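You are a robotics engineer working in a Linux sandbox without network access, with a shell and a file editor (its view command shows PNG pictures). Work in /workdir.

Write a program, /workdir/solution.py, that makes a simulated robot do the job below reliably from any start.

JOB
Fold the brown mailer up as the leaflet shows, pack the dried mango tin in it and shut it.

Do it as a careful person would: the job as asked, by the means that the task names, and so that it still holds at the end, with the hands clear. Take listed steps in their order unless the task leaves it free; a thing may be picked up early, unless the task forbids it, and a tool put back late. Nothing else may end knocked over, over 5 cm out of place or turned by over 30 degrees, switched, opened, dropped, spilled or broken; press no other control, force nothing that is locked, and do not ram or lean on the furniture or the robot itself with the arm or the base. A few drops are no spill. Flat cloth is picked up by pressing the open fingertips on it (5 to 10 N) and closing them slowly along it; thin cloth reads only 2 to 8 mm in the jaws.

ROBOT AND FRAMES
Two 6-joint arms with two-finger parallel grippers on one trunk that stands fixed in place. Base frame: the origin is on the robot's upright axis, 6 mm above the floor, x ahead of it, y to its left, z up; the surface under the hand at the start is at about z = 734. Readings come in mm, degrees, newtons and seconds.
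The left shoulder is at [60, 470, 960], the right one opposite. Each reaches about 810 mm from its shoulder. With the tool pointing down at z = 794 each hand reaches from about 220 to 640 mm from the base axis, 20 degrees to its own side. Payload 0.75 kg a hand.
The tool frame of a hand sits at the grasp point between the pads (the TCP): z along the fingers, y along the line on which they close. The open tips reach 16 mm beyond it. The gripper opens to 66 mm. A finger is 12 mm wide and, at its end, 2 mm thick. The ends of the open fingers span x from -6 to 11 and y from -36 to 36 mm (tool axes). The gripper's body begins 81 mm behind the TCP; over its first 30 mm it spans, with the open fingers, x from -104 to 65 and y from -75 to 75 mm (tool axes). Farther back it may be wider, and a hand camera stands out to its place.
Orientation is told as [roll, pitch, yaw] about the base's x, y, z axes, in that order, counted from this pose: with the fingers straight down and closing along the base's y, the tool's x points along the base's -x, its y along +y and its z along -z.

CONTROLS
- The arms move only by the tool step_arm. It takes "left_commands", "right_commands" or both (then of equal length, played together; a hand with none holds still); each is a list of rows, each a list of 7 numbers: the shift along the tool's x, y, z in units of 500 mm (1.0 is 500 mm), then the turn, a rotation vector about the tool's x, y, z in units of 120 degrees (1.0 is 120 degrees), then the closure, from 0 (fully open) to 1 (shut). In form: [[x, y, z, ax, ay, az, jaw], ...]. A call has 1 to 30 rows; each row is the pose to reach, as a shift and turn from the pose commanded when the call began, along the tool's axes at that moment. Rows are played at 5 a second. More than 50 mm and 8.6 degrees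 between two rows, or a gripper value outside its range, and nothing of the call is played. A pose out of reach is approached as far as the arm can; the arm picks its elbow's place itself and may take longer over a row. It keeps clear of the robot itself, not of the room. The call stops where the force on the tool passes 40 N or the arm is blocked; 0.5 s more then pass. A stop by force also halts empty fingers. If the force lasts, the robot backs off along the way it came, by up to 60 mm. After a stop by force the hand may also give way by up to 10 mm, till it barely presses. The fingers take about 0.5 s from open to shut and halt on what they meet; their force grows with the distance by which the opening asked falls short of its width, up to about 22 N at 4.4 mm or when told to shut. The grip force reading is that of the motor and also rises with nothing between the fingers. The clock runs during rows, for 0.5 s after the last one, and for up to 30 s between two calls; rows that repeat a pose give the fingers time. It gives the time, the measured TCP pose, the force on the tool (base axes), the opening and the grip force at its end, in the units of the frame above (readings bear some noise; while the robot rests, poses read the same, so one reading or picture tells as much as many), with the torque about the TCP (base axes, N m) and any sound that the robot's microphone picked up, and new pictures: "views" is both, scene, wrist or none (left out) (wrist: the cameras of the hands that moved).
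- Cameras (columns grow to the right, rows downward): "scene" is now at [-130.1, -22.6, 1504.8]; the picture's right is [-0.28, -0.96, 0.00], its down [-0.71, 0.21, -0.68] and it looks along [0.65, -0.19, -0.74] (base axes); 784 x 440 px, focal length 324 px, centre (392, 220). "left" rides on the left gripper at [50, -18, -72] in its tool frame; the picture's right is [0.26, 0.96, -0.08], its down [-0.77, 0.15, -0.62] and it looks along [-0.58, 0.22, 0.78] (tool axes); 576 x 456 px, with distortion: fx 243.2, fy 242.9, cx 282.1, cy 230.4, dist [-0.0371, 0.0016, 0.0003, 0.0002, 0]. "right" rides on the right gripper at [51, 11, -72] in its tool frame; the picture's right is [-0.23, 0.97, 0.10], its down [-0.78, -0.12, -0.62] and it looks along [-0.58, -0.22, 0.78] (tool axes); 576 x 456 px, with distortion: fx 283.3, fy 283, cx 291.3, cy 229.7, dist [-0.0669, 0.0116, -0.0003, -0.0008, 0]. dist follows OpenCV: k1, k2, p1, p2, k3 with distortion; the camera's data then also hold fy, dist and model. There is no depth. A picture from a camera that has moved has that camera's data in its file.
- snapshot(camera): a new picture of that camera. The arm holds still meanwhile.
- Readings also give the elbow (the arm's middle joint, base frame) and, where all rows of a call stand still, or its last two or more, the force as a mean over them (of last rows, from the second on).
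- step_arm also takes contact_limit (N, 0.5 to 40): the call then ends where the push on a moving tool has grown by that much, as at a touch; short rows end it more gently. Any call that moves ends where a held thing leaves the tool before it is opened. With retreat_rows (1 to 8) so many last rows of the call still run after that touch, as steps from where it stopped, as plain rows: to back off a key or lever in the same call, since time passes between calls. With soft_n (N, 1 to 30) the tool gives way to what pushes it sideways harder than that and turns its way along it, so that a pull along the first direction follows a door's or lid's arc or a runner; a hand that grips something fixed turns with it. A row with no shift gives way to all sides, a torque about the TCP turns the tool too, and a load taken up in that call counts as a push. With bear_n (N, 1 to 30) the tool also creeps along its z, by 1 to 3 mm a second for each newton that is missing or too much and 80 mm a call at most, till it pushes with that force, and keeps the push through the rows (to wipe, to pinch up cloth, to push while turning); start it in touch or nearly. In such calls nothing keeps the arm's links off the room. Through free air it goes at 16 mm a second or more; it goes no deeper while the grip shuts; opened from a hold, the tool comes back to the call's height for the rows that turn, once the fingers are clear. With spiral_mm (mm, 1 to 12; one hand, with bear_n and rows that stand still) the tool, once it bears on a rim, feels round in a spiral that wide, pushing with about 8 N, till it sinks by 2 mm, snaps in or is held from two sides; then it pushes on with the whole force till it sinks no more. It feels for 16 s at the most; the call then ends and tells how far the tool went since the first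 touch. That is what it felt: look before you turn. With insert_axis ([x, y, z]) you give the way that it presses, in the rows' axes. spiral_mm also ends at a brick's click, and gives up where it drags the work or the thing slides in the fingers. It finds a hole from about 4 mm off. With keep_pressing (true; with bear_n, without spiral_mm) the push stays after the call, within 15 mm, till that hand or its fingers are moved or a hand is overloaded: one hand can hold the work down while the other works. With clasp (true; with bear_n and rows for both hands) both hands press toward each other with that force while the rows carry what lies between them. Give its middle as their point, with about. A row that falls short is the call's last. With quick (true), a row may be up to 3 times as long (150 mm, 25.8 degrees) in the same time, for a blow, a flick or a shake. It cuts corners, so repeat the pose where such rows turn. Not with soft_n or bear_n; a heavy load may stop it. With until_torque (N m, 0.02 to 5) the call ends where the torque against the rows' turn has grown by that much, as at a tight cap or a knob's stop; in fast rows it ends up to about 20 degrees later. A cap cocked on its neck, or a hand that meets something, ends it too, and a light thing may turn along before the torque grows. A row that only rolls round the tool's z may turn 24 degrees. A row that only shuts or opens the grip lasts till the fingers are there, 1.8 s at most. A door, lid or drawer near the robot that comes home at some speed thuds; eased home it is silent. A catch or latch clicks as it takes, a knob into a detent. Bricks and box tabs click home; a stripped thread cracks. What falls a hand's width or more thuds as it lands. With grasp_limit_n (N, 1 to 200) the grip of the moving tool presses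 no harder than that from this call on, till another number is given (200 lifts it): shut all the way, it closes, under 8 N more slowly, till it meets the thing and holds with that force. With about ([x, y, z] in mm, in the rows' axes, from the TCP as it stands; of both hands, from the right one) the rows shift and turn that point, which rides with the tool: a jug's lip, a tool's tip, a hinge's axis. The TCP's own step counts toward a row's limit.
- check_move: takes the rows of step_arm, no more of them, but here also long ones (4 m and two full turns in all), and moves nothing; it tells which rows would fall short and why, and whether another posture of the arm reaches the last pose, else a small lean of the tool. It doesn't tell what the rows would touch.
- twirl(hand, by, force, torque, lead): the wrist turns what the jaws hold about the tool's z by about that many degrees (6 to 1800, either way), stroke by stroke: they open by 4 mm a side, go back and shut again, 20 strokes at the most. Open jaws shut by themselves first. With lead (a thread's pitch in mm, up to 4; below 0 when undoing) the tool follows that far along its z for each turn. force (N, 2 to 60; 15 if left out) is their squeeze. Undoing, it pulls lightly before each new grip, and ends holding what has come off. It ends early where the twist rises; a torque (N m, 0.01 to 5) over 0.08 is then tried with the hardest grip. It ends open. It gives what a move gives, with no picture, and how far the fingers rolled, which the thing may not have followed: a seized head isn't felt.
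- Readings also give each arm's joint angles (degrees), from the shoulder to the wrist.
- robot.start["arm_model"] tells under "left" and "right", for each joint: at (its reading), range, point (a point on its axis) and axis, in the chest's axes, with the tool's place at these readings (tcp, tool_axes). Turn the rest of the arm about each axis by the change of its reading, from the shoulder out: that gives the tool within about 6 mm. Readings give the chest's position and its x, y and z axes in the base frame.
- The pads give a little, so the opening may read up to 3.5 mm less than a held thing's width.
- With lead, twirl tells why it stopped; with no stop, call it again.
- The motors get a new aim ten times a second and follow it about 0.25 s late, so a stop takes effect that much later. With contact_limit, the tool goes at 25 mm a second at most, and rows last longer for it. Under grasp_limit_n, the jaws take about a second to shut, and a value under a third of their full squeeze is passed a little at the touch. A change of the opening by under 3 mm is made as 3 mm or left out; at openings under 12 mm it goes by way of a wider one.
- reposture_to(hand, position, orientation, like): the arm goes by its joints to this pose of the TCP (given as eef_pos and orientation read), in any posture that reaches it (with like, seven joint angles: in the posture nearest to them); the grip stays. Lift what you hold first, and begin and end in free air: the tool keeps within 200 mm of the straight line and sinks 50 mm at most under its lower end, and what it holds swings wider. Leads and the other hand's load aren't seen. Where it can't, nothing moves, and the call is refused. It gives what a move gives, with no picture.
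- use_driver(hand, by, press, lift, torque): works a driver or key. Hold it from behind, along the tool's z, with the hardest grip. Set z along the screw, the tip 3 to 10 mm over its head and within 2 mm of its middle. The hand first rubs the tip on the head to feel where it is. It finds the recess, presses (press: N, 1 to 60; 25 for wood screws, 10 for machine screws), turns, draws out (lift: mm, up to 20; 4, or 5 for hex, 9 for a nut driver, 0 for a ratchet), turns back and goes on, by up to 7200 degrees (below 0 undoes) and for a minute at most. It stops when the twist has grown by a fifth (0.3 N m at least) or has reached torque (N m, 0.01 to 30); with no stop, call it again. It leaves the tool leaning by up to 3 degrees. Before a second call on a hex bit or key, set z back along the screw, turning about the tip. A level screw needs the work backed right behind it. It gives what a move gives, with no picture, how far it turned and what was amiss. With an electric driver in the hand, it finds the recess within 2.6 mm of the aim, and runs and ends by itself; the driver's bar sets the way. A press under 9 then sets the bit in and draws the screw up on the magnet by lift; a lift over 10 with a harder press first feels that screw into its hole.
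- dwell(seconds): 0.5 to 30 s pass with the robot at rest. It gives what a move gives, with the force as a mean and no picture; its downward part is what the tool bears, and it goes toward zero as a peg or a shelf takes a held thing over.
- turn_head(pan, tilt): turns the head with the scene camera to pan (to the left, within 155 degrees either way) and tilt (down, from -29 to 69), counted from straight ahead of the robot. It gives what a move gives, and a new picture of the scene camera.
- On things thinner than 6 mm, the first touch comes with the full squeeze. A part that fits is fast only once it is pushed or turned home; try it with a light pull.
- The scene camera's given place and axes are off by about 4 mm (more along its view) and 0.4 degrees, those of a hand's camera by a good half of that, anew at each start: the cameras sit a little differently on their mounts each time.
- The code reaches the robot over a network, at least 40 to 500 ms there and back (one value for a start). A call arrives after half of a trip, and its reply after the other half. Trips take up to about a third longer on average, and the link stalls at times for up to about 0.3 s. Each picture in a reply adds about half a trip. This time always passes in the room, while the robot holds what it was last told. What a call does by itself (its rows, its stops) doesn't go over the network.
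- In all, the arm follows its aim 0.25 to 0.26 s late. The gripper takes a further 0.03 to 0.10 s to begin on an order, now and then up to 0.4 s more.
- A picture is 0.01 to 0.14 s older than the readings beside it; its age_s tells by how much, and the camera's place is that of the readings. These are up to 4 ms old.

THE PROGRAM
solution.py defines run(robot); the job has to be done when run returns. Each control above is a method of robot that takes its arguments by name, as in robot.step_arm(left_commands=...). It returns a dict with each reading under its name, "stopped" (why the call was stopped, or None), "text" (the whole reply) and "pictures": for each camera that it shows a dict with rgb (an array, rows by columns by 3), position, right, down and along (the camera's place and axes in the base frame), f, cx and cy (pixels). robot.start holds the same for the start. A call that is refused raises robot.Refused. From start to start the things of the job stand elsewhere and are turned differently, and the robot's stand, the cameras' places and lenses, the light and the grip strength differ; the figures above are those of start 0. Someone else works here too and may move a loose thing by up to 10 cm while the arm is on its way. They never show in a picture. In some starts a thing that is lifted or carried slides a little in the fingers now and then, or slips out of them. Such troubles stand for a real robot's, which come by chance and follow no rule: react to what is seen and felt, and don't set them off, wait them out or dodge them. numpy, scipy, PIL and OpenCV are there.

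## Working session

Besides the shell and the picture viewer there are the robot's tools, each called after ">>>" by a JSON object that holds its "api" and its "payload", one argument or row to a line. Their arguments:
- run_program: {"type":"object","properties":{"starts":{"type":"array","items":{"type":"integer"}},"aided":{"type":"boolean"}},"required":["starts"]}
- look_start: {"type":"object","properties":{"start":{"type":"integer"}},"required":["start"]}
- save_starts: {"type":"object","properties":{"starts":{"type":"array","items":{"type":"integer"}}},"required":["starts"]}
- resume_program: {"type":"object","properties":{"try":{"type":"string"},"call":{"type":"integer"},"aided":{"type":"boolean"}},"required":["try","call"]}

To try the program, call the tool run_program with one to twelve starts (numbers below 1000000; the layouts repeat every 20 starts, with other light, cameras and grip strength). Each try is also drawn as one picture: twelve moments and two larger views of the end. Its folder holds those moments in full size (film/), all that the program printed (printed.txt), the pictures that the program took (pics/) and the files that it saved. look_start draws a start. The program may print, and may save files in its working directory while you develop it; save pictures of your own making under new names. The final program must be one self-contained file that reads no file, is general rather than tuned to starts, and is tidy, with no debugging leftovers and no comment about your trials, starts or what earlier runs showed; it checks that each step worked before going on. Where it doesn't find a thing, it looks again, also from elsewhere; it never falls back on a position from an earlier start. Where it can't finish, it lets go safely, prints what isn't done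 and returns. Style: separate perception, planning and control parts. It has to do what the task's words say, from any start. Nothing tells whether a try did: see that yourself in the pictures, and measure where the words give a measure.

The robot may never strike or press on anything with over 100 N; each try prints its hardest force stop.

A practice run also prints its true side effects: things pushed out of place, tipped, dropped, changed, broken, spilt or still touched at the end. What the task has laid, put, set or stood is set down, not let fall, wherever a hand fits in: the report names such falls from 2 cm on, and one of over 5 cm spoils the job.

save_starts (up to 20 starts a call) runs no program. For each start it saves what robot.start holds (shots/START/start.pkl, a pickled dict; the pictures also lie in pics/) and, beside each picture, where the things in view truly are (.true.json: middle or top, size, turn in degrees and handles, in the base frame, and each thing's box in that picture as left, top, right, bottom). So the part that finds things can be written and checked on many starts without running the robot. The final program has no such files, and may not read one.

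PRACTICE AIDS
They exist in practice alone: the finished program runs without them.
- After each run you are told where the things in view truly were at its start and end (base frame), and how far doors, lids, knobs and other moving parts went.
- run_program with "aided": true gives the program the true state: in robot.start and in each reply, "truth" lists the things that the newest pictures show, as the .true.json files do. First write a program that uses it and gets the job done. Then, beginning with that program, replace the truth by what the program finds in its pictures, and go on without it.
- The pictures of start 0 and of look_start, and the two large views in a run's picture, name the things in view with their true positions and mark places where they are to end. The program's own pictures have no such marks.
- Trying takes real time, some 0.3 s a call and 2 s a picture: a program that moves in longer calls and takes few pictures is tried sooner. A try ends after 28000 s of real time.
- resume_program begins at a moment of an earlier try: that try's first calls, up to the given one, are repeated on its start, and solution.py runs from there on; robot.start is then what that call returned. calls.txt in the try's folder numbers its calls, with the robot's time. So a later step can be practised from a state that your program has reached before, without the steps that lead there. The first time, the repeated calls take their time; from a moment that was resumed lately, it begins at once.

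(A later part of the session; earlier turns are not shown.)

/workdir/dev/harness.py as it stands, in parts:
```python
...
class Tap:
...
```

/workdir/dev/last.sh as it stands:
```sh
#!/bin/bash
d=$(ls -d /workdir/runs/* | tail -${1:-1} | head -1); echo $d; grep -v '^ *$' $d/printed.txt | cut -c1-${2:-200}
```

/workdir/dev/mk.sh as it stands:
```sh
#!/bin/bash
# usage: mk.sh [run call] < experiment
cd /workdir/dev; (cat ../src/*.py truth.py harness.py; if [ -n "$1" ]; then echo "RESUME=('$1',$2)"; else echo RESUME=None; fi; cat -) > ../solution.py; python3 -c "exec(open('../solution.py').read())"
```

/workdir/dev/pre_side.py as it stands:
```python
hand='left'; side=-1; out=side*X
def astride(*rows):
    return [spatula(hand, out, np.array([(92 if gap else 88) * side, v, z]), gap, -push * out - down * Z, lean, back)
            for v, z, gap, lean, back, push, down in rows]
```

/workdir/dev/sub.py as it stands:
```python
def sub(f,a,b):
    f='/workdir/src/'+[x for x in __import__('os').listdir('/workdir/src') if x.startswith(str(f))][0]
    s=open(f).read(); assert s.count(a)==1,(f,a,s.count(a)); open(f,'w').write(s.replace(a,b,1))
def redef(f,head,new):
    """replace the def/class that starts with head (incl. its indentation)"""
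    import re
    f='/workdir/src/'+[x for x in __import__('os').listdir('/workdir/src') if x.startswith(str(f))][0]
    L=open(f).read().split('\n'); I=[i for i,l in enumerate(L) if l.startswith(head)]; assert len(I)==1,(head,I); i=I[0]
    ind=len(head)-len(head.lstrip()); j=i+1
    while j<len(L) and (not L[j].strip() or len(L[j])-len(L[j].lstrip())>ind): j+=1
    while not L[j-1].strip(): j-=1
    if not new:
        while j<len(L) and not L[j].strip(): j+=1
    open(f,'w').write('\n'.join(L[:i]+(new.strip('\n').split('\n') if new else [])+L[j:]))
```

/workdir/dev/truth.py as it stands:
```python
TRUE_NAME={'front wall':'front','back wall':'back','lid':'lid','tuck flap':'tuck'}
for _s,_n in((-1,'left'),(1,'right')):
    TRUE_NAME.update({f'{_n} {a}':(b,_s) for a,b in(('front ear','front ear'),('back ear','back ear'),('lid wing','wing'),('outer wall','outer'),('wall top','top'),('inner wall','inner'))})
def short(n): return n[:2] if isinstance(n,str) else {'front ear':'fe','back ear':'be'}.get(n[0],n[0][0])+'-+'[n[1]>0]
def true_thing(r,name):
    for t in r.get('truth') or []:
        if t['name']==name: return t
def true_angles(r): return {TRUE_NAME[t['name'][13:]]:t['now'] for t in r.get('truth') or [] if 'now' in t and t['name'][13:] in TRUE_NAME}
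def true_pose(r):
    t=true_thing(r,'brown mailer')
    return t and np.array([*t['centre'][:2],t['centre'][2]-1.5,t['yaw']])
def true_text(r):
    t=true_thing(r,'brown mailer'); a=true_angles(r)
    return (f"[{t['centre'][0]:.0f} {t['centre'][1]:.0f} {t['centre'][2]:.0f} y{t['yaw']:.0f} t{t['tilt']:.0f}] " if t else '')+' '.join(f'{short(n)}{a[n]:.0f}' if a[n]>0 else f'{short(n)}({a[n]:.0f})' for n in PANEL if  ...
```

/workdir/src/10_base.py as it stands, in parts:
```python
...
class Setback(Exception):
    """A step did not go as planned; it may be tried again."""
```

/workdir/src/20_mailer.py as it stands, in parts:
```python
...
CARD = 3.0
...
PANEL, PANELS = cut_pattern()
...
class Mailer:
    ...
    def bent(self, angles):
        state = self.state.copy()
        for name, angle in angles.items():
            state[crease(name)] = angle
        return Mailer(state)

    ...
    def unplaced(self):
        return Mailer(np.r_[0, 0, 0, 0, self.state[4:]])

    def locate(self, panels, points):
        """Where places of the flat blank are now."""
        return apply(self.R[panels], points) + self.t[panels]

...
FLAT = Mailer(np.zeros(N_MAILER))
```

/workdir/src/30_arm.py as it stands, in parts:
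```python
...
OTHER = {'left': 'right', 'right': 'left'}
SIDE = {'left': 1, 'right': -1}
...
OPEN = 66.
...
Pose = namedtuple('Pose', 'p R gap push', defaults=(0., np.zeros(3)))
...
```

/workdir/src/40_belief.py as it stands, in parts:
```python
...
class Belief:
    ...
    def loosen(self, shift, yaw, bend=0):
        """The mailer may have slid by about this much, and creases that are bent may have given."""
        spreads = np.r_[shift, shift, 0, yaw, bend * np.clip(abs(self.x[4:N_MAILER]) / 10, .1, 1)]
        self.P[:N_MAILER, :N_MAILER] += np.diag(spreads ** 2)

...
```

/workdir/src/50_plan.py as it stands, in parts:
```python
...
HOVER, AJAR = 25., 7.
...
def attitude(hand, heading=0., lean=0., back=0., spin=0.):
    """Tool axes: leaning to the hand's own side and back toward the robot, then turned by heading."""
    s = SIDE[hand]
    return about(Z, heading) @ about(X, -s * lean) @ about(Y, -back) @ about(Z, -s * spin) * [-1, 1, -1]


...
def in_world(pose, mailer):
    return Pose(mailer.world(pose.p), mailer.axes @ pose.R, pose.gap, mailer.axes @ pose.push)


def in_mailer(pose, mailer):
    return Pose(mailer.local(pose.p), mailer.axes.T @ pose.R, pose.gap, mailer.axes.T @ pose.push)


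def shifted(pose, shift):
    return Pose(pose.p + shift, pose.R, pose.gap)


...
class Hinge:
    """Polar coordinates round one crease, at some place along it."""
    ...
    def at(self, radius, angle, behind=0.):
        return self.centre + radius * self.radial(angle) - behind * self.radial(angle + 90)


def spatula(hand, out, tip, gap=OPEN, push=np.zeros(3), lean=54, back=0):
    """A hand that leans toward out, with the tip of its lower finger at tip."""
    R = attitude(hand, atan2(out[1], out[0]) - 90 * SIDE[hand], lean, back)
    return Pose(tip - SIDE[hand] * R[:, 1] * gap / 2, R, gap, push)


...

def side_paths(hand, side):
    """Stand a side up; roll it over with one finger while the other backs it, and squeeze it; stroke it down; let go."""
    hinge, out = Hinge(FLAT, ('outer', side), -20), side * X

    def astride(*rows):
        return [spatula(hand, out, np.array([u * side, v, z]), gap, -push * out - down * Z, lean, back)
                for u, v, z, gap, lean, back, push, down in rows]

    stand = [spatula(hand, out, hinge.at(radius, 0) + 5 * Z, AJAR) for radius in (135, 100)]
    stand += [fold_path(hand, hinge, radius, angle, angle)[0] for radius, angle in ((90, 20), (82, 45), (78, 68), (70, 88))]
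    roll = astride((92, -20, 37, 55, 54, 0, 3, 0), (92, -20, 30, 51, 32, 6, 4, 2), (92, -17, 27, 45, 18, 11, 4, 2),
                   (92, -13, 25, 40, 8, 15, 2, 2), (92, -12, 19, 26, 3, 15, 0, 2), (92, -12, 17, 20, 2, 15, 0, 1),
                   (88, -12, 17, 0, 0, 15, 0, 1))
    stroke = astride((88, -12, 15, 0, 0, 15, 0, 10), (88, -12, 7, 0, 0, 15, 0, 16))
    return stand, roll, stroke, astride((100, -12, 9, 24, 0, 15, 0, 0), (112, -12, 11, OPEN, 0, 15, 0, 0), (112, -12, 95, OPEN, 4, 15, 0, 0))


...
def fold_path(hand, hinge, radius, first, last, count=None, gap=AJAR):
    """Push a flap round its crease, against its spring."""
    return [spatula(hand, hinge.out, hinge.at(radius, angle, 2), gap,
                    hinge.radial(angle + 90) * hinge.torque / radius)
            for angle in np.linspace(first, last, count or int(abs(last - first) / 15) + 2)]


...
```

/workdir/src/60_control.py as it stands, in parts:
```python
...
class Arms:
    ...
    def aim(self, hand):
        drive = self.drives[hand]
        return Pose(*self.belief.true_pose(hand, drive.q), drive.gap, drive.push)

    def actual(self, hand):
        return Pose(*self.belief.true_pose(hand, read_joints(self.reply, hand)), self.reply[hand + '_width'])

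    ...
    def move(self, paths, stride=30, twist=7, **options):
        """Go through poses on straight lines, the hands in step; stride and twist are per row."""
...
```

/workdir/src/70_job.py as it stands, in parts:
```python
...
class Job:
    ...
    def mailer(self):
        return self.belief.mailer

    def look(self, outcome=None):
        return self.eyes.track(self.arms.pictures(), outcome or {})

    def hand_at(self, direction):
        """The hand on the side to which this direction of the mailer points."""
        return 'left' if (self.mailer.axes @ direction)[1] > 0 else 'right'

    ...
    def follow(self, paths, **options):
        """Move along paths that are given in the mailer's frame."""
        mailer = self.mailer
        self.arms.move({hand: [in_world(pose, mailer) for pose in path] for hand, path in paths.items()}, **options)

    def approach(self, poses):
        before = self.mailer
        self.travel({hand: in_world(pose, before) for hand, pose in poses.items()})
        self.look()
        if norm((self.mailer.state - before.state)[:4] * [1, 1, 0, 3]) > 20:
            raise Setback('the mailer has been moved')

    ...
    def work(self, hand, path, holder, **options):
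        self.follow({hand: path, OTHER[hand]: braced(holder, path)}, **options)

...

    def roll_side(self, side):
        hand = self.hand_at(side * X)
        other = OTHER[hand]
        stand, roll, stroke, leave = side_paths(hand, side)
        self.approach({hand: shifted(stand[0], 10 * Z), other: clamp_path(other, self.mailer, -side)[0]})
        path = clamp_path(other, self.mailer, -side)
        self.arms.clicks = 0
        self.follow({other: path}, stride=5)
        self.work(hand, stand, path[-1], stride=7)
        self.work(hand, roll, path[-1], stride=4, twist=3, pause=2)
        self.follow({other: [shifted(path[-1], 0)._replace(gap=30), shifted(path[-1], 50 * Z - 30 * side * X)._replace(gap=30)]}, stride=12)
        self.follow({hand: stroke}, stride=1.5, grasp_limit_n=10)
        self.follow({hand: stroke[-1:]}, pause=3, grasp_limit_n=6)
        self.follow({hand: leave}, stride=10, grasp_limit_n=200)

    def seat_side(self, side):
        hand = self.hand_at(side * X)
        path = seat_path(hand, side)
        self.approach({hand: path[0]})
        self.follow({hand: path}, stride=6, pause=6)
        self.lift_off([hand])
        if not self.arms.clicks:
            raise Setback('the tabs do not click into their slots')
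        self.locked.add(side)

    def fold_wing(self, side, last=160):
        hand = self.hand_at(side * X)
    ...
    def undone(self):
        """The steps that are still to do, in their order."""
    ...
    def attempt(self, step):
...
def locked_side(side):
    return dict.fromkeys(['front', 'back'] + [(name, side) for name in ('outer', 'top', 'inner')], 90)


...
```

>>> {"api": "resume_program", "payload": {
  "try": "071_start1",
  "call": 144,
  "aided": true
}}

```text
start 1: the program ran to its end; ended at 508 s after 15 calls; force stops 0; side effects: mailer right back ear is still touched; mailer front is still touched; mailer right front ear is still touched; mailer left front ear is still touched; picture: runs/080_start1/film.png
truly, at the start (base frame, mm): brown mailer middle [432.0, 305.0, 738.0], turned 150.0 degrees; dried mango tin middle [296.0, -53.0, 754.0], turned -97.0 degrees; brown mailer inside top [430.0, 302.0, 740.0], turned 150.0 degrees; brown mailer right front ear middle [375.0, 432.0, 738.0], turned to -0.0 degrees (shut 90.0, open 0.0); brown mailer right wall top middle [304.0, 378.0, 738.0], turned to -0.0 degrees (shut 90.0, open 0.0); brown mailer right inner wall middle [278.0, 393.0, 738.0], turned to -0.0 degrees (shut 90.0, open 0.0); brown mailer right outer wall middle [330.0, 363.0, 738.0], turned to -0.0 degrees (shut 90.0, open 0.0); brown mailer front wall middle [473.0, 377.0, 738.0], turned to 0.0 degrees (shut 90.0, open 0.0); brown mailer right back ear middle [294.0, 290.0, 738.0], turned to 0.0 degrees (shut 90.0, open 0.0); brown mailer tuck flap middle [312.0, 95.0, 738.0], turned to -0.0 degrees (shut 90.0, open 0.0); brown mailer back wall middle [391.0, 233.0, 738.0], turned to -0.0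 degrees (shut 90.0, open 0.0); brown mailer lid middle [351.0, 162.0, 738.0], turned to -0.0 degrees (shut 90.0, open 0.0); brown mailer left lid wing middle [436.0, 112.0, 738.0], turned to 0.0 degrees (shut 90.0, open 0.0); brown mailer right lid wing middle [264.0, 210.0, 738.0], turned to 0.0 degrees (shut 90.0, open 0.0); brown mailer left front ear middle [570.0, 321.0, 738.0], turned to -0.0 degrees (shut 90.0, open 0.0); brown mailer left outer wall middle [534.0, 247.0, 738.0], turned to -0.0 degrees (shut 90.0, open 0.0)
truly, at the end (base frame, mm): brown mailer middle [380.0, 4.0, 738.0], turned -101.0 degrees; dried mango tin middle [505.0, -278.0, 754.0], turned -162.0 degrees; brown mailer inside top [384.0, 3.0, 740.0], turned -101.0 degrees; brown mailer right back ear middle [394.0, -92.0, 763.0], turned to 80.6 degrees (shut 90.0, open 0.0); brown mailer left front ear middle [366.0, 103.0, 764.0], turned to 74.5 degrees (shut 90.0, open 0.0); brown mailer right outer wall middle [358.0, -111.0, 739.0], turned to 0.7 degrees (shut 90.0, open 0.0); brown mailer right front ear middle [332.0, -76.0, 764.0], turned to 89.0 degrees (shut 90.0, open 0.0); brown mailer left outer wall middle [403.0, 118.0, 745.0], turned to 15.0 degrees (shut 90.0, open 0.0); brown mailer right wall top middle [352.0, -141.0, 739.0], turned to 0.0 degrees (shut 90.0, open 0.0); brown mailer front wall middle [324.0, 15.0, 765.0], turned to 88.8 degrees (shut 90.0, open 0.0); brown mailer left wall top middle [408.0, 147.0, 753.0], turned to 0.4 degrees (shut 90.0, open 0.0); brown mailer right inner wall middle [347.0, -169.0, 739.0], turned to 0.0 degrees (shut 90.0, open 0.0); brown mailer right lid wing middle [429.0, -106.0, 846.0], turned to 0.1 degrees (shut 90.0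, open 0.0); brown mailer back wall middle [435.0, -7.0, 765.0], turned to 92.0 degrees (shut 90.0, open 0.0); brown mailer left inner wall middle [414.0, 174.0, 761.0], turned to 0.5 degrees (shut 90.0, open 0.0); brown mailer lid middle [448.0, -9.0, 844.0], turned to -16.6 degrees (shut 90.0, open 0.0)
truly, parts that move: brown mailer right front ear turns from 90 (shut) to 0 (open) degrees: -0 at the start, -0 to 91.1 on the way, 89 at the end; brown mailer right wall top turns from 90 (shut) to 0 (open) degrees: -0 at the start, -0 to -0 on the way, 0 at the end; brown mailer right inner wall turns from 90 (shut) to 0 (open) degrees: -0 at the start, -0 to -0 on the way, 0 at the end; brown mailer right outer wall turns from 90 (shut) to 0 (open) degrees: -0 at the start, -0 to 2.7 on the way, 0.7 at the end; brown mailer front wall turns from 90 (shut) to 0 (open) degrees: 0 at the start, 0 to 92.5 on the way, 88.8 at the end; brown mailer right back ear turns from 90 (shut) to 0 (open) degrees: 0 at the start, 0 to 83.1 on the way, 80.6 at the end; brown mailer tuck flap turns from 90 (shut) to 0 (open) degrees: -0 at the start, -0 to 53.9 on the way, 53.9 at the end; brown mailer back wall turns from 90 (shut) to 0 (open) degrees: -0 at the start, -0 to 92.3 on the way, 92 at the end
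```

```bash
cd /workdir && dev/last.sh 1 220
```

```text
/workdir/runs/080_start1
#146 470s look q0.86 [367 1 735 y-92] fr87 ba71 li(-18) tu56 fe-92 be-91 o-15 fe+91 be+87 | [368 0 738 y-93 t0] fr87 ba70 li(-17) tu54 o-16 fe+91 be+83
#147 474s r(105,30,32)e(0,-2,2)w35 F(-1,1,2) | [368 0 738 y-93 t0] fr87 ba70 li(-17) fe-91 o-16 fe+91 be+83
#148 476s r(89,30,31)e(1,-2,-1)w2 F(0,1,1) | [382 5 739 y-101 t0] fr87 ba70 li(-17) fe-91 o-16 fe+91 be+83
#149 478s r(89,21,21)e(1,-3,-1)w2 F(-1,0,4) | [383 6 741 y-102 t2] fr87 ba87 li(-17) fe-91 o-16 fe+91 be+81
#150 480s r(90,19,18)e(2,-5,-5)w2 F(-1,1,12) | [383 6 743 y-102 t3] fr87 ba91 li(-17) fe-91 o-16 fe+91 be+80 o+3
#151 487s l(-94,-23,69)e(1,-3,-3)w6 F(-3,-4,3) r(90,19,17)e(1,-5,-5)w2 F(1,0,9) | [384 5 742 y-103 t2] fr87 ba92 fe-91 be-89 o-18 fe+91 be+81 o+2
#152 490s l(-91,-11,53)e(0,9,15)w52 F(-13,-8,24) r(91,19,17)e(2,-5,-5)w2 F(4,0,3) | [385 4 738 y-103 t0] fr92 ba92 fe-99 be-89 o-18 fe+90 be+81
#153 493s l(-86,-11,50)e(5,9,20)w49 F(-8,-3,15) r(91,20,17)e(3,-4,-5)w2 F(1,1,1) | [385 2 738 y-103 t0] fr92 ba92 fe-95 be-89 o-18 fe+90 be+83
#154 495s l(-83,-8,45)e(9,8,18)w45 F(-9,-4,24) r(91,20,17)e(3,-4,-5)w2 F(0,2,0) | [384 2 738 y-102 t0] fr92 ba92 fe-94 be-89 o-18 fe+90 be+83
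#155 498s l(-81,-6,39)e(11,6,14)w40 F(-3,-2,19) r(91,21,17)e(3,-4,-5)w2 F(-1,2,4) | [384 2 738 y-102 t0] fr92 ba92 fe-87 be-89 o-17 fe+90 be+82
#156 500s l(-79,-6,32)e(12,6,13)w24 F(1,0,16) r(91,20,17)e(3,-4,-5)w2 F(-4,1,11) | [383 3 738 y-102 t0] fr91 ba92 fe-82 be-89 o-16 fe+89 be+81
#157 502s l(-79,-5,30)e(12,7,13)w18 F(2,1,15) r(91,20,18)e(3,-4,-5)w2 F(-2,2,10) | [383 3 738 y-102 t0] fr91 ba92 fe-82 be-89 o-16 fe+89 be+81
#158 504s l(-79,-7,22)e(9,5,5)w0 F(6,3,6) r(91,19,17)e(3,-5,-6)w2 F(-4,1,9) | [381 4 738 y-101 t0] fr89 ba92 li(-17) fe-75 o-15 fe+89 be+81
#159 507s l(-77,-6,20)e(11,6,13)w0 F(7,5,29) | [380 4 738 y-101 t0] fr89 ba92 li(-17) fe-75 o-15 fe+89 be+81
```

```bash
cd /workdir && python3 - <<'E'
exec(open('/workdir/dev/sub.py').read())
redef(50,'def clamp_path','''
def clamp_path(hand, mailer, side):
    """Pinch the back ear of one side, bare or inside its wall, and push it down, which draws the back wall upright."""
    ear, path = PANEL['back ear', side], []
    R = FLAT.bent({'back': 90, ('back ear', side): 90}).R[ear].T @ attitude(hand, 90 - 90 * side - 90 * SIDE[hand], 0, 32)
    for wall, rise, gap, down in ((mailer['back'], 50, 36, 0), (mailer['back'], 0, 36, 0), (mailer['back'], 0, 0, 0),
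                                  (88, 0, 0, 4), (88, 0, 0, 12)):
        own = mailer.unplaced().bent({'back': wall})
        path.append(Pose(own.locate(ear, [120 * side, 77, CARD / 2]) + rise * Z, own.R[ear] @ R, gap, -down * Z))
    return path
''')
E
(cat dev/pre_side.py; cat <<'E'
def main(j):
    self=j; other='right'
    stand, roll, stroke, leave = side_paths(hand, side)
    self.approach({hand: shifted(stand[0], 10 * Z), other: clamp_path(other, self.mailer, -side)[0]})
    path = clamp_path(other, self.mailer, -side)
    Tap.verbose=3
    self.follow({other: path}, stride=5); self.look()
    holder=in_mailer(self.arms.aim(other),self.mailer)
    self.work(hand, stand, holder, stride=7)
    for p in roll: self.work(hand, [p], holder, stride=4, twist=3)
    self.follow({hand: stroke}, stride=1.5, grasp_limit_n=10)
E
) | dev/mk.sh 071_start1 144
```

```text
(no output)
```

>>> {"api": "resume_program", "payload": {
  "try": "071_start1",
  "call": 144,
  "aided": true
}}

```text
start 1: the program ran to its end; ended at 509 s after 13 calls; force stops 0; side effects: mailer is still touched; mailer right back ear is still touched; mailer left side is still touched; mailer left inner is still touched; picture: runs/081_start1/film.png
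truly, at the start (base frame, mm): brown mailer middle [432.0, 305.0, 738.0], turned 150.0 degrees; dried mango tin middle [296.0, -53.0, 754.0], turned -97.0 degrees; brown mailer inside top [430.0, 302.0, 740.0], turned 150.0 degrees; brown mailer right front ear middle [375.0, 432.0, 738.0], turned to -0.0 degrees (shut 90.0, open 0.0); brown mailer right wall top middle [304.0, 378.0, 738.0], turned to -0.0 degrees (shut 90.0, open 0.0); brown mailer right inner wall middle [278.0, 393.0, 738.0], turned to -0.0 degrees (shut 90.0, open 0.0); brown mailer right outer wall middle [330.0, 363.0, 738.0], turned to -0.0 degrees (shut 90.0, open 0.0); brown mailer front wall middle [473.0, 377.0, 738.0], turned to 0.0 degrees (shut 90.0, open 0.0); brown mailer right back ear middle [294.0, 290.0, 738.0], turned to 0.0 degrees (shut 90.0, open 0.0); brown mailer tuck flap middle [312.0, 95.0, 738.0], turned to -0.0 degrees (shut 90.0, open 0.0); brown mailer back wall middle [391.0, 233.0, 738.0], turned to -0.0 degrees (shut 90.0, open 0.0); brown mailer lid middle [351.0, 162.0, 738.0], turned to -0.0 degrees (shut 90.0, open 0.0); brown mailer left lid wing middle [436.0, 112.0, 738.0], turned to 0.0 degrees (shut 90.0, open 0.0); brown mailer right lid wing middle [264.0, 210.0, 738.0], turned to 0.0 degrees (shut 90.0, open 0.0); brown mailer left front ear middle [570.0, 321.0, 738.0], turned to -0.0 degrees (shut 90.0, open 0.0); brown mailer left outer wall middle [534.0, 247.0, 738.0], turned to -0.0 degrees (shut 90.0, open 0.0)
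truly, at the end (base frame, mm): brown mailer middle [369.0, 0.0, 738.0], turned -94.0 degrees; dried mango tin middle [505.0, -278.0, 754.0], turned -162.0 degrees; brown mailer inside top [373.0, -1.0, 740.0], turned -94.0 degrees; brown mailer left outer wall middle [375.0, 90.0, 765.0], turned to 90.0 degrees (shut 90.0, open 0.0); brown mailer left inner wall middle [374.0, 84.0, 768.0], turned to 110.4 degrees (shut 90.0, open 0.0); brown mailer right back ear middle [394.0, -92.0, 763.0], turned to 83.5 degrees (shut 90.0, open 0.0); brown mailer left front ear middle [341.0, 89.0, 765.0], turned to 89.6 degrees (shut 90.0, open 0.0); brown mailer left wall top middle [375.0, 87.0, 793.0], turned to 69.7 degrees (shut 90.0, open 0.0); brown mailer right outer wall middle [362.0, -118.0, 739.0], turned to 1.0 degrees (shut 90.0, open 0.0); brown mailer right front ear middle [330.0, -85.0, 765.0], turned to 91.0 degrees (shut 90.0, open 0.0); brown mailer right wall top middle [360.0, -148.0, 739.0], turned to -0.0 degrees (shut 90.0, open 0.0); brown mailer right inner wall middle [358.0, -177.0, 740.0], turned to -0.0 degrees (shut 90.0, open 0.0); brown mailer right lid wing middle [433.0, -103.0, 845.0], turned to 0.1 degrees (shut 90.0, open 0.0); brown mailer front wall middle [311.0, 3.0, 764.0], turned to 86.7 degrees (shut 90.0, open 0.0); brown mailer back wall middle [425.0, -4.0, 765.0], turned to 91.6 degrees (shut 90.0, open 0.0); brown mailer left lid wing middle [445.0, 94.0, 845.0], turned to 0.1 degrees (shut 90.0, open 0.0)
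truly, parts that move: brown mailer right front ear turns from 90 (shut) to 0 (open) degrees: -0 at the start, -0 to 91.1 on the way, 91 at the end; brown mailer right wall top turns from 90 (shut) to 0 (open) degrees: -0 at the start, -0 to -0 on the way, -0 at the end; brown mailer right inner wall turns from 90 (shut) to 0 (open) degrees: -0 at the start, -0 to -0 on the way, -0 at the end; brown mailer right outer wall turns from 90 (shut) to 0 (open) degrees: -0 at the start, -0 to 1 on the way, 1 at the end; brown mailer front wall turns from 90 (shut) to 0 (open) degrees: 0 at the start, 0 to 87.4 on the way, 86.7 at the end; brown mailer right back ear turns from 90 (shut) to 0 (open) degrees: 0 at the start, 0 to 88.1 on the way, 83.5 at the end; brown mailer tuck flap turns from 90 (shut) to 0 (open) degrees: -0 at the start, -0 to 53.9 on the way, 53.9 at the end; brown mailer back wall turns from 90 (shut) to 0 (open) degrees: -0 at the start, -0 to 92.4 on the way, 91.6 at the end
```

```bash
cd /workdir && dev/last.sh 1 220
```

```text
/workdir/runs/081_start1
#146 470s look q0.87 [367 1 735 y-92] fr87 ba71 li(-18) tu56 fe-92 be-91 o-15 fe+92 be+86 | [368 0 738 y-93 t0] fr87 ba70 li(-17) tu54 o-16 fe+91 be+83
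#147 477s r(92,21,19)e(1,-4,-4)w2 F(-3,1,13) | [372 0 739 y-95 t0] fr87 ba92 li(-17) fe-91 o-16 fe+91 be+83
#148 478s look q0.53 [370 1 735 y-95] fr87 ba71 li(-18) tu56 fe-92 be-92 o-15 fe+92 be+86 | [372 0 739 y-95 t0] fr87 ba92 li(-17) fe-91 o-16 fe+91 be+83
#149 488s l(-95,-21,68)e(0,-1,-3)w6 F(-4,-4,2) r(92,20,19)e(1,-4,-5)w2 F(2,0,6) | [371 0 739 y-94 t1] ba92 fe-91 be-89 o-87 t-5 i-3 fe+91 be+84
#150 491s l(-95,-18,35)e(-2,2,-2)w55 F(-6,-3,4) r(92,20,19)e(1,-4,-5)w2 F(3,0,5) | [370 -1 739 y-94 t0] fr87 ba92 fe-91 o-90 t-39 i-11 fe+91 be+85
#151 494s l(-90,-21,32)e(3,-1,3)w52 F(-2,1,1) r(92,21,19)e(1,-3,-5)w2 F(-2,1,4) | [367 -4 738 y-92 t0] fr87 ba92 fe-91 o-90 t-67 i-22 fe+91 be+88
#152 497s l(-85,-23,24)e(6,-6,-3)w44 F(-2,-1,4) r(91,21,20)e(1,-3,-4)w2 F(0,0,6) | [367 -4 738 y-92 t0] fr87 ba92 fe-91 o-90 t-69 i-54 fe+91 be+88
#153 499s l(-90,-17,21)e(2,-4,-4)w40 F(-5,-4,3) r(92,21,20)e(2,-3,-4)w2 F(1,1,7) | [369 -3 738 y-93 t0] fr87 ba92 fe-91 o-90 t-72 i-69 fe+91 be+86
#154 502s l(-93,-14,13)e(-1,-2,-6)w27 F(-3,-4,3) r(92,21,20)e(2,-4,-4)w2 F(-3,0,12) | [369 -2 738 y-93 t0] fr87 ba92 fe-91 o-89 t-73 i-94 fe+91 be+85
#155 504s l(-92,-13,12)e(0,-1,-5)w20 F(-3,-3,3) r(92,21,20)e(2,-4,-4)w2 F(-3,1,10) | [369 -2 738 y-93 t0] fr87 ba92 fe-90 o-89 t-73 i-100 fe+91 be+85
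#156 506s l(-88,-13,13)e(4,-1,-4)w8 F(1,-2,0) r(91,21,20)e(1,-4,-4)w2 F(-3,0,11) | [369 -1 739 y-94 t0] fr87 ba92 fe-90 o-90 t-70 i-110 fe+91 be+84
#157 509s l(-89,-15,4)e(4,-3,-3)w9 F(5,1,18) | [369 0 738 y-94 t0] fr87 ba92 fe-90 o-90 t-70 i-110 fe+91 be+84
```

```bash
cd /workdir && (cat dev/pre_side.py; cat <<'E'
def main(j):
    self=j; other='right'
    stand, roll, stroke, leave = side_paths(hand, side)
    Tap.verbose=3
    holder=in_mailer(self.arms.aim(other),self.mailer)._replace(push=-3*Z)
    self.follow({other:[holder]})
    for p in roll: self.work(hand, [p], holder, stride=4, twist=3)
    self.follow({hand: stroke}, stride=1.5, grasp_limit_n=10)
E
) | dev/mk.sh 081_start1 149
```

```text
(no output)
```

>>> {"api": "resume_program", "payload": {
  "try": "081_start1",
  "call": 149,
  "aided": true
}}

```text
start 1: the program ran to its end; ended at 511 s after 9 calls; force stops 0; side effects: mailer right back ear is still touched; mailer left inner is still touched; mailer flap is still touched; picture: runs/082_start1/film.png
truly, at the start (base frame, mm): brown mailer middle [432.0, 305.0, 738.0], turned 150.0 degrees; dried mango tin middle [296.0, -53.0, 754.0], turned -97.0 degrees; brown mailer inside top [430.0, 302.0, 740.0], turned 150.0 degrees; brown mailer right front ear middle [375.0, 432.0, 738.0], turned to -0.0 degrees (shut 90.0, open 0.0); brown mailer right wall top middle [304.0, 378.0, 738.0], turned to -0.0 degrees (shut 90.0, open 0.0); brown mailer right inner wall middle [278.0, 393.0, 738.0], turned to -0.0 degrees (shut 90.0, open 0.0); brown mailer right outer wall middle [330.0, 363.0, 738.0], turned to -0.0 degrees (shut 90.0, open 0.0); brown mailer front wall middle [473.0, 377.0, 738.0], turned to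 0.0 degrees (shut 90.0, open 0.0); brown mailer right back ear middle [294.0, 290.0, 738.0], turned to 0.0 degrees (shut 90.0, open 0.0); brown mailer tuck flap middle [312.0, 95.0, 738.0], turned to -0.0 degrees (shut 90.0, open 0.0); brown mailer back wall middle [391.0, 233.0, 738.0], turned to -0.0 degrees (shut 90.0, open 0.0); brown mailer lid middle [351.0, 162.0, 738.0], turned to -0.0 degrees (shut 90.0, open 0.0); brown mailer left lid wing middle [436.0, 112.0, 738.0], turned to 0.0 degrees (shut 90.0, open 0.0); brown mailer right lid wing middle [264.0, 210.0, 738.0], turned to 0.0 degrees (shut 90.0, open 0.0); brown mailer left front ear middle [570.0, 321.0, 738.0], turned to -0.0 degrees (shut 90.0, open 0.0); brown mailer left outer wall middle [534.0, 247.0, 738.0], turned to -0.0 degrees (shut 90.0, open 0.0)
truly, at the end (base frame, mm): brown mailer middle [351.0, -9.0, 738.0], turned -84.0 degrees; dried mango tin middle [505.0, -278.0, 754.0], turned -162.0 degrees; brown mailer inside top [355.0, -8.0, 740.0], turned -84.0 degrees; brown mailer right back ear middle [391.0, -91.0, 763.0], turned to 93.1 degrees (shut 90.0, open 0.0); brown mailer left wall top middle [342.0, 79.0, 791.0], turned to 95.7 degrees (shut 90.0, open 0.0); brown mailer left outer wall middle [342.0, 82.0, 765.0], turned to 88.9 degrees (shut 90.0, open 0.0); brown mailer left inner wall middle [343.0, 67.0, 766.0], turned to 64.9 degrees (shut 90.0, open 0.0); brown mailer right outer wall middle [363.0, -126.0, 739.0], turned to 2.4 degrees (shut 90.0, open 0.0); brown mailer right front ear middle [327.0, -99.0, 765.0], turned to 91.0 degrees (shut 90.0, open 0.0); brown mailer right wall top middle [367.0, -155.0, 741.0], turned to -0.0 degrees (shut 90.0, open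 0.0); brown mailer left lid wing middle [410.0, 96.0, 846.0], turned to 6.8 degrees (shut 90.0, open 0.0); brown mailer back wall middle [407.0, -3.0, 765.0], turned to 90.6 degrees (shut 90.0, open 0.0); brown mailer right lid wing middle [433.0, -100.0, 845.0], turned to 0.1 degrees (shut 90.0, open 0.0); brown mailer right inner wall middle [370.0, -185.0, 742.0], turned to -0.0 degrees (shut 90.0, open 0.0); brown mailer front wall middle [294.0, -15.0, 764.0], turned to 87.2 degrees (shut 90.0, open 0.0); brown mailer lid middle [422.0, -1.0, 844.0], turned to -17.0 degrees (shut 90.0, open 0.0)
truly, parts that move: brown mailer right front ear turns from 90 (shut) to 0 (open) degrees: -0 at the start, -0 to 91.1 on the way, 91 at the end; brown mailer right wall top turns from 90 (shut) to 0 (open) degrees: -0 at the start, -0 to -0 on the way, -0 at the end; brown mailer right inner wall turns from 90 (shut) to 0 (open) degrees: -0 at the start, -0 to -0 on the way, -0 at the end; brown mailer right outer wall turns from 90 (shut) to 0 (open) degrees: -0 at the start, -0 to 2.4 on the way, 2.4 at the end; brown mailer front wall turns from 90 (shut) to 0 (open) degrees: 0 at the start, 0 to 87.4 on the way, 87.2 at the end; brown mailer right back ear turns from 90 (shut) to 0 (open) degrees: 0 at the start, 0 to 107.4 on the way, 93.1 at the end; brown mailer tuck flap turns from 90 (shut) to 0 (open) degrees: -0 at the start, -0 to 53.9 on the way, 53.9 at the end; brown mailer back wall turns from 90 (shut) to 0 (open) degrees: -0 at the start, -0 to 92.4 on the way, 90.6 at the end
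```

```bash
cd /workdir && dev/last.sh 1 220
```

```text
/workdir/runs/082_start1
#150 490s r(94,23,21)e(3,-2,-2)w2 F(0,0,-5) | [361 -10 739 y-87 t1] fr87 ba92 fe-91 o-82 t-4 i-3 fe+91 be+92
#151 493s l(-94,-21,33)e(-2,-2,-4)w54 F(-6,-4,4) r(94,26,23)e(4,2,-1)w2 F(5,1,-5) | [349 -26 740 y-75 t1] fr87 ba91 li(-19) o-90 t-14 i-9 fe+91 be+106
#152 496s l(-90,-19,33)e(2,0,4)w52 F(-2,0,2) r(93,27,23)e(3,3,0)w2 F(0,2,-5) | [347 -29 740 y-73 t1] fr87 ba91 li(-18) o-90 t-70 i-9 fe+91 be+107
#153 498s l(-90,-12,32)e(3,6,6)w47 F(-9,-6,14) r(93,27,23)e(3,2,0)w2 F(2,1,-7) | [347 -28 740 y-74 t1] fr87 ba91 li(-18) o-90 t-100 i-24 fe+91 be+107
#154 501s l(-94,-12,22)e(-1,2,-3)w41 F(-6,-3,4) r(90,22,22)e(-1,-3,-1)w2 F(-1,1,0) | [345 -20 740 y-76 t1] fr87 ba91 li(-16) tu54 o-90 t-99 i-57 fe+91 be+103
#155 503s l(-92,-1,25)e(2,13,7)w30 F(-2,1,9) r(92,19,20)e(1,-6,-3)w2 F(-1,-1,3) | [350 -13 739 y-82 t1] fr87 ba91 li(-17) w-18 o-89 t-96 i-64 fe+91 be+97
#156 505s l(-92,1,25)e(4,15,9)w29 F(0,2,9) r(92,19,20)e(1,-6,-3)w2 F(-1,-1,2) | [351 -12 739 y-83 t0] fr87 ba91 li(-18) w-21 o-89 t-96 i-64 fe+91 be+96
#157 507s l(-91,0,27)e(11,13,12)w28 F(4,3,9) r(92,19,20)e(1,-6,-3)w2 F(-2,-1,4) | [350 -11 740 y-83 t1] fr87 ba91 li(-17) w-23 o-89 t-96 i-64 fe+91 be+95 o+2
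#158 510s l(-93,2,23)e(9,16,18)w28 F(-1,1,29) | [351 -9 738 y-84 t0] fr87 ba91 li(-17) w-7 o-89 t-96 i-65 fe+91 be+93 o+2
```

```bash
cd /workdir && (cat dev/pre_side.py; cat <<'E'
def main(j):
    self=j; other='right'
    stand, roll, stroke, leave = side_paths(hand, side)
    Tap.verbose=3
    holder=shifted(in_mailer(self.arms.aim(other),self.mailer),0)
    roll=[p._replace(push=p.push*[.25,1,1]) for p in roll[1:]]
    for p in roll: self.work(hand, [p], holder, stride=4, twist=3)
    self.follow({hand: stroke}, stride=1.5, grasp_limit_n=10)
E
) | dev/mk.sh 081_start1 151
```

```text
(no output)
```

>>> {"api": "resume_program", "payload": {
  "try": "081_start1",
  "call": 151,
  "aided": true
}}

```text
start 1: the program ran to its end; ended at 512 s after 7 calls; force stops 0; side effects: mailer is still touched; mailer right back ear is still touched; mailer left side is still touched; mailer left inner is still touched; picture: runs/083_start1/film.png
truly, at the start (base frame, mm): brown mailer middle [432.0, 305.0, 738.0], turned 150.0 degrees; dried mango tin middle [296.0, -53.0, 754.0], turned -97.0 degrees; brown mailer inside top [430.0, 302.0, 740.0], turned 150.0 degrees; brown mailer right front ear middle [375.0, 432.0, 738.0], turned to -0.0 degrees (shut 90.0, open 0.0); brown mailer right wall top middle [304.0, 378.0, 738.0], turned to -0.0 degrees (shut 90.0, open 0.0); brown mailer right inner wall middle [278.0, 393.0, 738.0], turned to -0.0 degrees (shut 90.0, open 0.0); brown mailer right outer wall middle [330.0, 363.0, 738.0], turned to -0.0 degrees (shut 90.0, open 0.0); brown mailer front wall middle [473.0, 377.0, 738.0], turned to 0.0 degrees (shut 90.0, open 0.0); brown mailer right back ear middle [294.0, 290.0, 738.0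], turned to 0.0 degrees (shut 90.0, open 0.0); brown mailer tuck flap middle [312.0, 95.0, 738.0], turned to -0.0 degrees (shut 90.0, open 0.0); brown mailer back wall middle [391.0, 233.0, 738.0], turned to -0.0 degrees (shut 90.0, open 0.0); brown mailer lid middle [351.0, 162.0, 738.0], turned to -0.0 degrees (shut 90.0, open 0.0); brown mailer left lid wing middle [436.0, 112.0, 738.0], turned to 0.0 degrees (shut 90.0, open 0.0); brown mailer right lid wing middle [264.0, 210.0, 738.0], turned to 0.0 degrees (shut 90.0, open 0.0); brown mailer left front ear middle [570.0, 321.0, 738.0], turned to -0.0 degrees (shut 90.0, open 0.0); brown mailer left outer wall middle [534.0, 247.0, 738.0], turned to -0.0 degrees (shut 90.0, open 0.0)
truly, at the end (base frame, mm): brown mailer middle [375.0, 3.0, 740.0], turned -96.0 degrees; dried mango tin middle [505.0, -278.0, 754.0], turned -162.0 degrees; brown mailer inside top [379.0, 3.0, 742.0], turned -96.0 degrees; brown mailer left front ear middle [352.0, 94.0, 765.0], turned to 89.8 degrees (shut 90.0, open 0.0); brown mailer right back ear middle [396.0, -91.0, 767.0], turned to 81.4 degrees (shut 90.0, open 0.0); brown mailer left outer wall middle [385.0, 94.0, 765.0], turned to 90.4 degrees (shut 90.0, open 0.0); brown mailer left inner wall middle [384.0, 87.0, 766.0], turned to 100.0 degrees (shut 90.0, open 0.0); brown mailer left wall top middle [384.0, 90.0, 792.0], turned to 80.4 degrees (shut 90.0, open 0.0); brown mailer right outer wall middle [362.0, -114.0, 743.0], turned to 0.3 degrees (shut 90.0, open 0.0); brown mailer right front ear middle [333.0, -79.0, 768.0], turned to 91.0 degrees (shut 90.0, open 0.0); brown mailer right wall top middle [359.0, -144.0, 744.0], turned to -0.0 degrees (shut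 90.0, open 0.0); brown mailer right inner wall middle [356.0, -173.0, 744.0], turned to -0.0 degrees (shut 90.0, open 0.0); brown mailer right lid wing middle [435.0, -101.0, 849.0], turned to 0.1 degrees (shut 90.0, open 0.0); brown mailer front wall middle [318.0, 10.0, 766.0], turned to 87.5 degrees (shut 90.0, open 0.0); brown mailer back wall middle [430.0, -3.0, 767.0], turned to 91.2 degrees (shut 90.0, open 0.0); brown mailer left lid wing middle [456.0, 96.0, 845.0], turned to 0.1 degrees (shut 90.0, open 0.0)
truly, parts that move: brown mailer right front ear turns from 90 (shut) to 0 (open) degrees: -0 at the start, -0 to 91.1 on the way, 91 at the end; brown mailer right wall top turns from 90 (shut) to 0 (open) degrees: -0 at the start, -0 to -0 on the way, -0 at the end; brown mailer right inner wall turns from 90 (shut) to 0 (open) degrees: -0 at the start, -0 to -0 on the way, -0 at the end; brown mailer right outer wall turns from 90 (shut) to 0 (open) degrees: -0 at the start, -0 to 0.7 on the way, 0.3 at the end; brown mailer front wall turns from 90 (shut) to 0 (open) degrees: 0 at the start, 0 to 87.5 on the way, 87.5 at the end; brown mailer right back ear turns from 90 (shut) to 0 (open) degrees: 0 at the start, 0 to 88 on the way, 81.4 at the end; brown mailer tuck flap turns from 90 (shut) to 0 (open) degrees: -0 at the start, -0 to -0 on the way, -0 at the end; brown mailer back wall turns from 90 (shut) to 0 (open) degrees: -0 at the start, -0 to 92.4 on the way, 91.2 at the end
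```

```bash
cd /workdir && dev/last.sh 1 220
```

```text
/workdir/runs/083_start1
#152 496s l(-91,-20,31)e(1,0,2)w52 F(1,0,4) r(91,23,23)e(0,-2,-1)w2 F(0,0,-5) | [368 -3 740 y-91 t1] fr87 ba92 fe-91 o-90 t-70 i-22 fe+91 be+87
#153 499s l(-92,-19,23)e(0,-2,-4)w46 F(-3,-4,4) r(91,23,23)e(0,-2,-1)w2 F(0,1,-6) | [369 -2 741 y-91 t1] fr87 ba91 fe-90 o-87 t-93 i-34 fe+91 be+87
#154 502s l(-95,-12,20)e(-3,1,-5)w40 F(-4,-3,3) r(89,23,25)e(-2,-2,1)w2 F(-6,3,-6) | [373 1 741 y-94 t2] fr87 ba91 fe-90 o-88 t-98 i-42 fe+91 be+84
#155 504s l(-95,-11,14)e(-3,1,-5)w26 F(-3,-2,3) r(89,21,24)e(-1,-3,0)w2 F(-3,1,-5) | [374 4 740 y-96 t1] fr87 ba91 fe-89 o-89 t-98 i-61 fe+91 be+82
#156 506s l(-94,-10,14)e(-1,2,-3)w22 F(-2,-2,4) r(89,21,24)e(-1,-3,0)w2 F(-3,0,-5) | [375 4 740 y-96 t2] fr87 ba90 fe-89 o-89 t-92 i-71 fe+91 be+82
#157 508s l(-94,-10,15)e(-1,2,-2)w9 F(-3,-3,3) r(90,22,24)e(-1,-3,0)w2 F(-4,1,-4) | [375 3 740 y-96 t2] fr87 ba90 fe-90 o-90 t-70 i-110 fe+91 be+82
   ! 158 heard: click, click
#158 512s l(-93,-11,5)e(0,1,-2)w9 F(4,3,19) | [375 3 740 y-96 t1] fr87 ba91 fe-90 o-90 t-80 i-100 fe+91 be+81
```

```bash
cd /workdir && python3 - <<'E'
exec(open('/workdir/dev/sub.py').read())
redef(50,'def clamp_path','''
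def clamp_path(hand, mailer, side):
    """Pinch one back ear, bare or inside its wall, and push it down to draw the back wall upright; ease off; let go."""
    ear, first, path = PANEL['back ear', side], mailer['back'], []
    R = FLAT.bent({'back': 90, ('back ear', side): 90}).R[ear].T @ attitude(hand, 90 - 90 * side - 90 * SIDE[hand], 0, 32)
    for wall, rise, gap, down in ((0, 50, 36, 0), (0, 0, 36, 0), (0, 0, 0, 0), (88, 0, 0, 4), (88, 0, 0, 14),
                                  (85, -3, 0, 0), (85, -3, 36, 0), (85, 55, 36, 0)):
        own = mailer.unplaced().bent({'back': max(wall, first)})
        path.append(Pose(own.locate(ear, [120 * side, 77, CARD / 2]) + rise * Z, own.R[ear] @ R, gap, -down * Z))
    return path
''')
redef(50,'def side_paths','''
def standing_path(hand, mailer, side):
    """Stand a side up: by its far part while it is straight, by its outer wall once it is bent."""
    hinge, out = Hinge(FLAT, ('outer', side), -20), side * X
    if mailer['top', side] + mailer['inner', side] > 35:
        path = fold_path(hand, hinge, 37, mailer['outer', side], 80, gap=OPEN)
        return [shifted(path[0], 40 * out)] + path
    return [spatula(hand, out, hinge.at(radius, 0) + 5 * Z, AJAR) for radius in (135, 100)] + [
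        fold_path(hand, hinge, radius, angle, angle)[0] for radius, angle in ((90, 20), (82, 45), (78, 68), (70, 88))]


def rolling_paths(hand, side):
    """Astride a standing side: tip its upper part over; roll that down and squeeze; stroke it into the slots; let go."""
    def astride(*rows):
        return [spatula(hand, side * X, np.array([u * side, v, z]), gap, -push * side * X - down * Z, lean, back)
                for u, v, z, gap, lean, back, push, down in rows]

    return (astride((92, -20, 37, 55, 54, 0, 3, 0), (92, -20, 30, 51, 32, 6, 3, 2), (92, -20, 30, 51, 32, 6, 1, 2)),
            astride((92, -18, 27, 45, 18, 12, 1, 2), (92, -15, 25, 40, 8, 17, .5, 2), (92, -14, 19, 26, 3, 17, 0, 2),
                    (92, -14, 17, 20, 2, 17, 0, 1), (88, -14, 17, 0, 0, 17, 0, 1)),
            astride((88, -14, 15, 0, 0, 17, 0, 10), (88, -12, 7, 0, 0, 17, 0, 16)),
            astride((100, -12, 9, 24, 0, 17, 0, 0), (112, -12, 11, OPEN, 0, 17, 0, 0), (112, -20, 95, OPEN, 4, 17, 0, 0)))
''')
redef(70,'    def roll_side','''
    def roll_side(self, side):
        hand = self.hand_at(side * X)
        other = OTHER[hand]
        self.approach({hand: shifted(standing_path(hand, self.mailer, side)[0], 10 * Z),
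                       other: clamp_path(other, self.mailer, -side)[0]})
        clamp = [in_world(pose, self.mailer) for pose in clamp_path(other, self.mailer, -side)]
        self.arms.move({other: clamp[:5]}, stride=5)
        self.belief.loosen(5, 4)
        self.look({'back': 91})
        firm, easy = (in_mailer(pose, self.mailer) for pose in clamp[4:6])
        tip, roll, stroke, leave = rolling_paths(hand, side)
        self.arms.clicks = 0
        self.work(hand, standing_path(hand, self.mailer, side), firm, stride=7)
        self.work(hand, tip, firm, stride=4, twist=3)
        self.follow({other: [easy]})
        self.work(hand, roll, easy, stride=4, twist=3, pause=2)
        closed = 7 < self.arms.actual(hand).gap < 11
        if closed:
            self.follow({hand: stroke}, stride=1.5, grasp_limit_n=10)
            self.follow({hand: stroke[-1:]}, pause=3, grasp_limit_n=6)
        self.arms.move({other: clamp[6:] + [shifted(clamp[-1], 40 * SIDE[other] * Y)]}, stride=12)
        if not closed:
            raise Setback('the side wall does not close round its ears')
        self.follow({hand: leave}, stride=10, grasp_limit_n=200)
''')
sub(70,"for name in ('outer', 'top', 'inner')], 90)","for name in ('front ear', 'back ear', 'outer', 'top', 'inner')], 90)")
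E
dev/mk.sh 071_start5 150 <<'E'
def main(j):
    for k in range(5):
        s=next(j.undone()); Tap.verbose=2*('roll' in s.name); j.attempt(s)
E
```

```text
(no output)
```

>>> {"api": "resume_program", "payload": {
  "try": "071_start5",
  "call": 150,
  "aided": true
}}

```text
start 5: the program ran to its end; ended at 735 s after 58 calls; force stops 0; side effects: none; picture: runs/084_start5/film.png
truly, at the start (base frame, mm): brown mailer middle [377.0, 143.0, 748.0], turned -20.0 degrees; dried mango tin middle [458.0, -100.0, 763.0], turned -47.0 degrees; brown mailer inside top [378.0, 147.0, 749.0], turned -20.0 degrees; brown mailer lid middle [432.0, 298.0, 748.0], turned to -0.0 degrees (shut 90.0, open 0.0); brown mailer tuck flap middle [458.0, 371.0, 748.0], turned to -0.0 degrees (shut 90.0, open 0.0); brown mailer left lid wing middle [340.0, 332.0, 748.0], turned to 0.0 degrees (shut 90.0, open 0.0); brown mailer back wall middle [405.0, 221.0, 748.0], turned to -0.0 degrees (shut 90.0, open 0.0); brown mailer right lid wing middle [526.0, 266.0, 748.0], turned to 0.0 degrees (shut 90.0, open 0.0); brown mailer left back ear middle [299.0, 257.0, 748.0], turned to 0.0 degrees (shut 90.0, open 0.0); brown mailer right back ear middle [510.0, 182.0, 748.0], turned to 0.0 degrees (shut 90.0, open 0.0); brown mailer left outer wall middle [266.0, 182.0, 748.0], turned to -0.0 degrees (shut 90.0, open 0.0); brown mailer right outer wall middle [488.0, 103.0, 748.0], turned to -0.0 degrees (shut 90.0, open 0.0); brown mailer left wall top middle [238.0, 192.0, 748.0], turned to -0.0 degrees (shut 90.0, open 0.0); brown mailer front wall middle [349.0, 65.0, 748.0], turned to 0.0 degrees (shut 90.0, open 0.0); brown mailer right wall top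 middle [516.0, 93.0, 748.0], turned to 0.0 degrees (shut 90.0, open 0.0); brown mailer left inner wall middle [211.0, 202.0, 748.0], turned to -0.0 degrees (shut 90.0, open 0.0)
truly, at the end (base frame, mm): brown mailer middle [391.0, -1.0, 748.0], turned -93.0 degrees; dried mango tin middle [552.0, -303.0, 763.0], turned -6.0 degrees; brown mailer inside top [395.0, -1.0, 749.0], turned -93.0 degrees; brown mailer right lid wing middle [453.0, -103.0, 856.0], turned to 0.3 degrees (shut 90.0, open 0.0); brown mailer left lid wing middle [464.0, 94.0, 856.0], turned to -0.2 degrees (shut 90.0, open 0.0); brown mailer right inner wall middle [386.0, -102.0, 810.0], turned to 39.7 degrees (shut 90.0, open 0.0); brown mailer right wall top middle [385.0, -125.0, 792.0], turned to 55.2 degrees (shut 90.0, open 0.0); brown mailer left wall top middle [396.0, 86.0, 801.0], turned to 92.2 degrees (shut 90.0, open 0.0); brown mailer left front ear middle [364.0, 88.0, 773.0], turned to 89.5 degrees (shut 90.0, open 0.0); brown mailer left outer wall middle [396.0, 90.0, 775.0], turned to 89.5 degrees (shut 90.0, open 0.0); brown mailer right outer wall middle [385.0, -109.0, 769.0], turned to 50.5 degrees (shut 90.0, open 0.0); brown mailer left inner wall middle [396.0, 83.0, 775.0], turned to 87.0 degrees (shut 90.0, open 0.0); brown mailer right front ear middle [355.0, -87.0, 773.0], turned to 88.8 degrees (shut 90.0, open 0.0); brown mailer left back ear middle [428.0, 85.0, 774.0], turned to 89.5 degrees (shut 90.0, open 0.0); brown mailer right back ear middle [419.0, -91.0, 774.0], turned to 87.2 degrees (shut 90.0, open 0.0); brown mailer tuck flap middle [451.0, -4.0, 924.0], turned to 57.6 degrees (shut 90.0, open 0.0)
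truly, parts that move: brown mailer lid turns from 90 (shut) to 0 (open) degrees: -0 at the start, -28.9 to 32.6 on the way, -9.3 at the end; brown mailer tuck flap turns from 90 (shut) to 0 (open) degrees: -0 at the start, -0 to 124.1 on the way, 57.6 at the end; brown mailer left lid wing turns from 90 (shut) to 0 (open) degrees: 0 at the start, -0.2 to 0.2 on the way, -0.2 at the end; brown mailer back wall turns from 90 (shut) to 0 (open) degrees: -0 at the start, -0 to 143 on the way, 89.1 at the end; brown mailer right lid wing turns from 90 (shut) to 0 (open) degrees: 0 at the start, 0 to 0.3 on the way, 0.3 at the end; brown mailer left back ear turns from 90 (shut) to 0 (open) degrees: 0 at the start, -13.9 to 170 on the way, 89.5 at the end; brown mailer right back ear turns from 90 (shut) to 0 (open) degrees: 0 at the start, -13.9 to 167.5 on the way, 87.2 at the end; brown mailer left outer wall turns from 90 (shut) to 0 (open) degrees: -0 at the start, -0 to 90.2 on the way, 89.5 at the end
```

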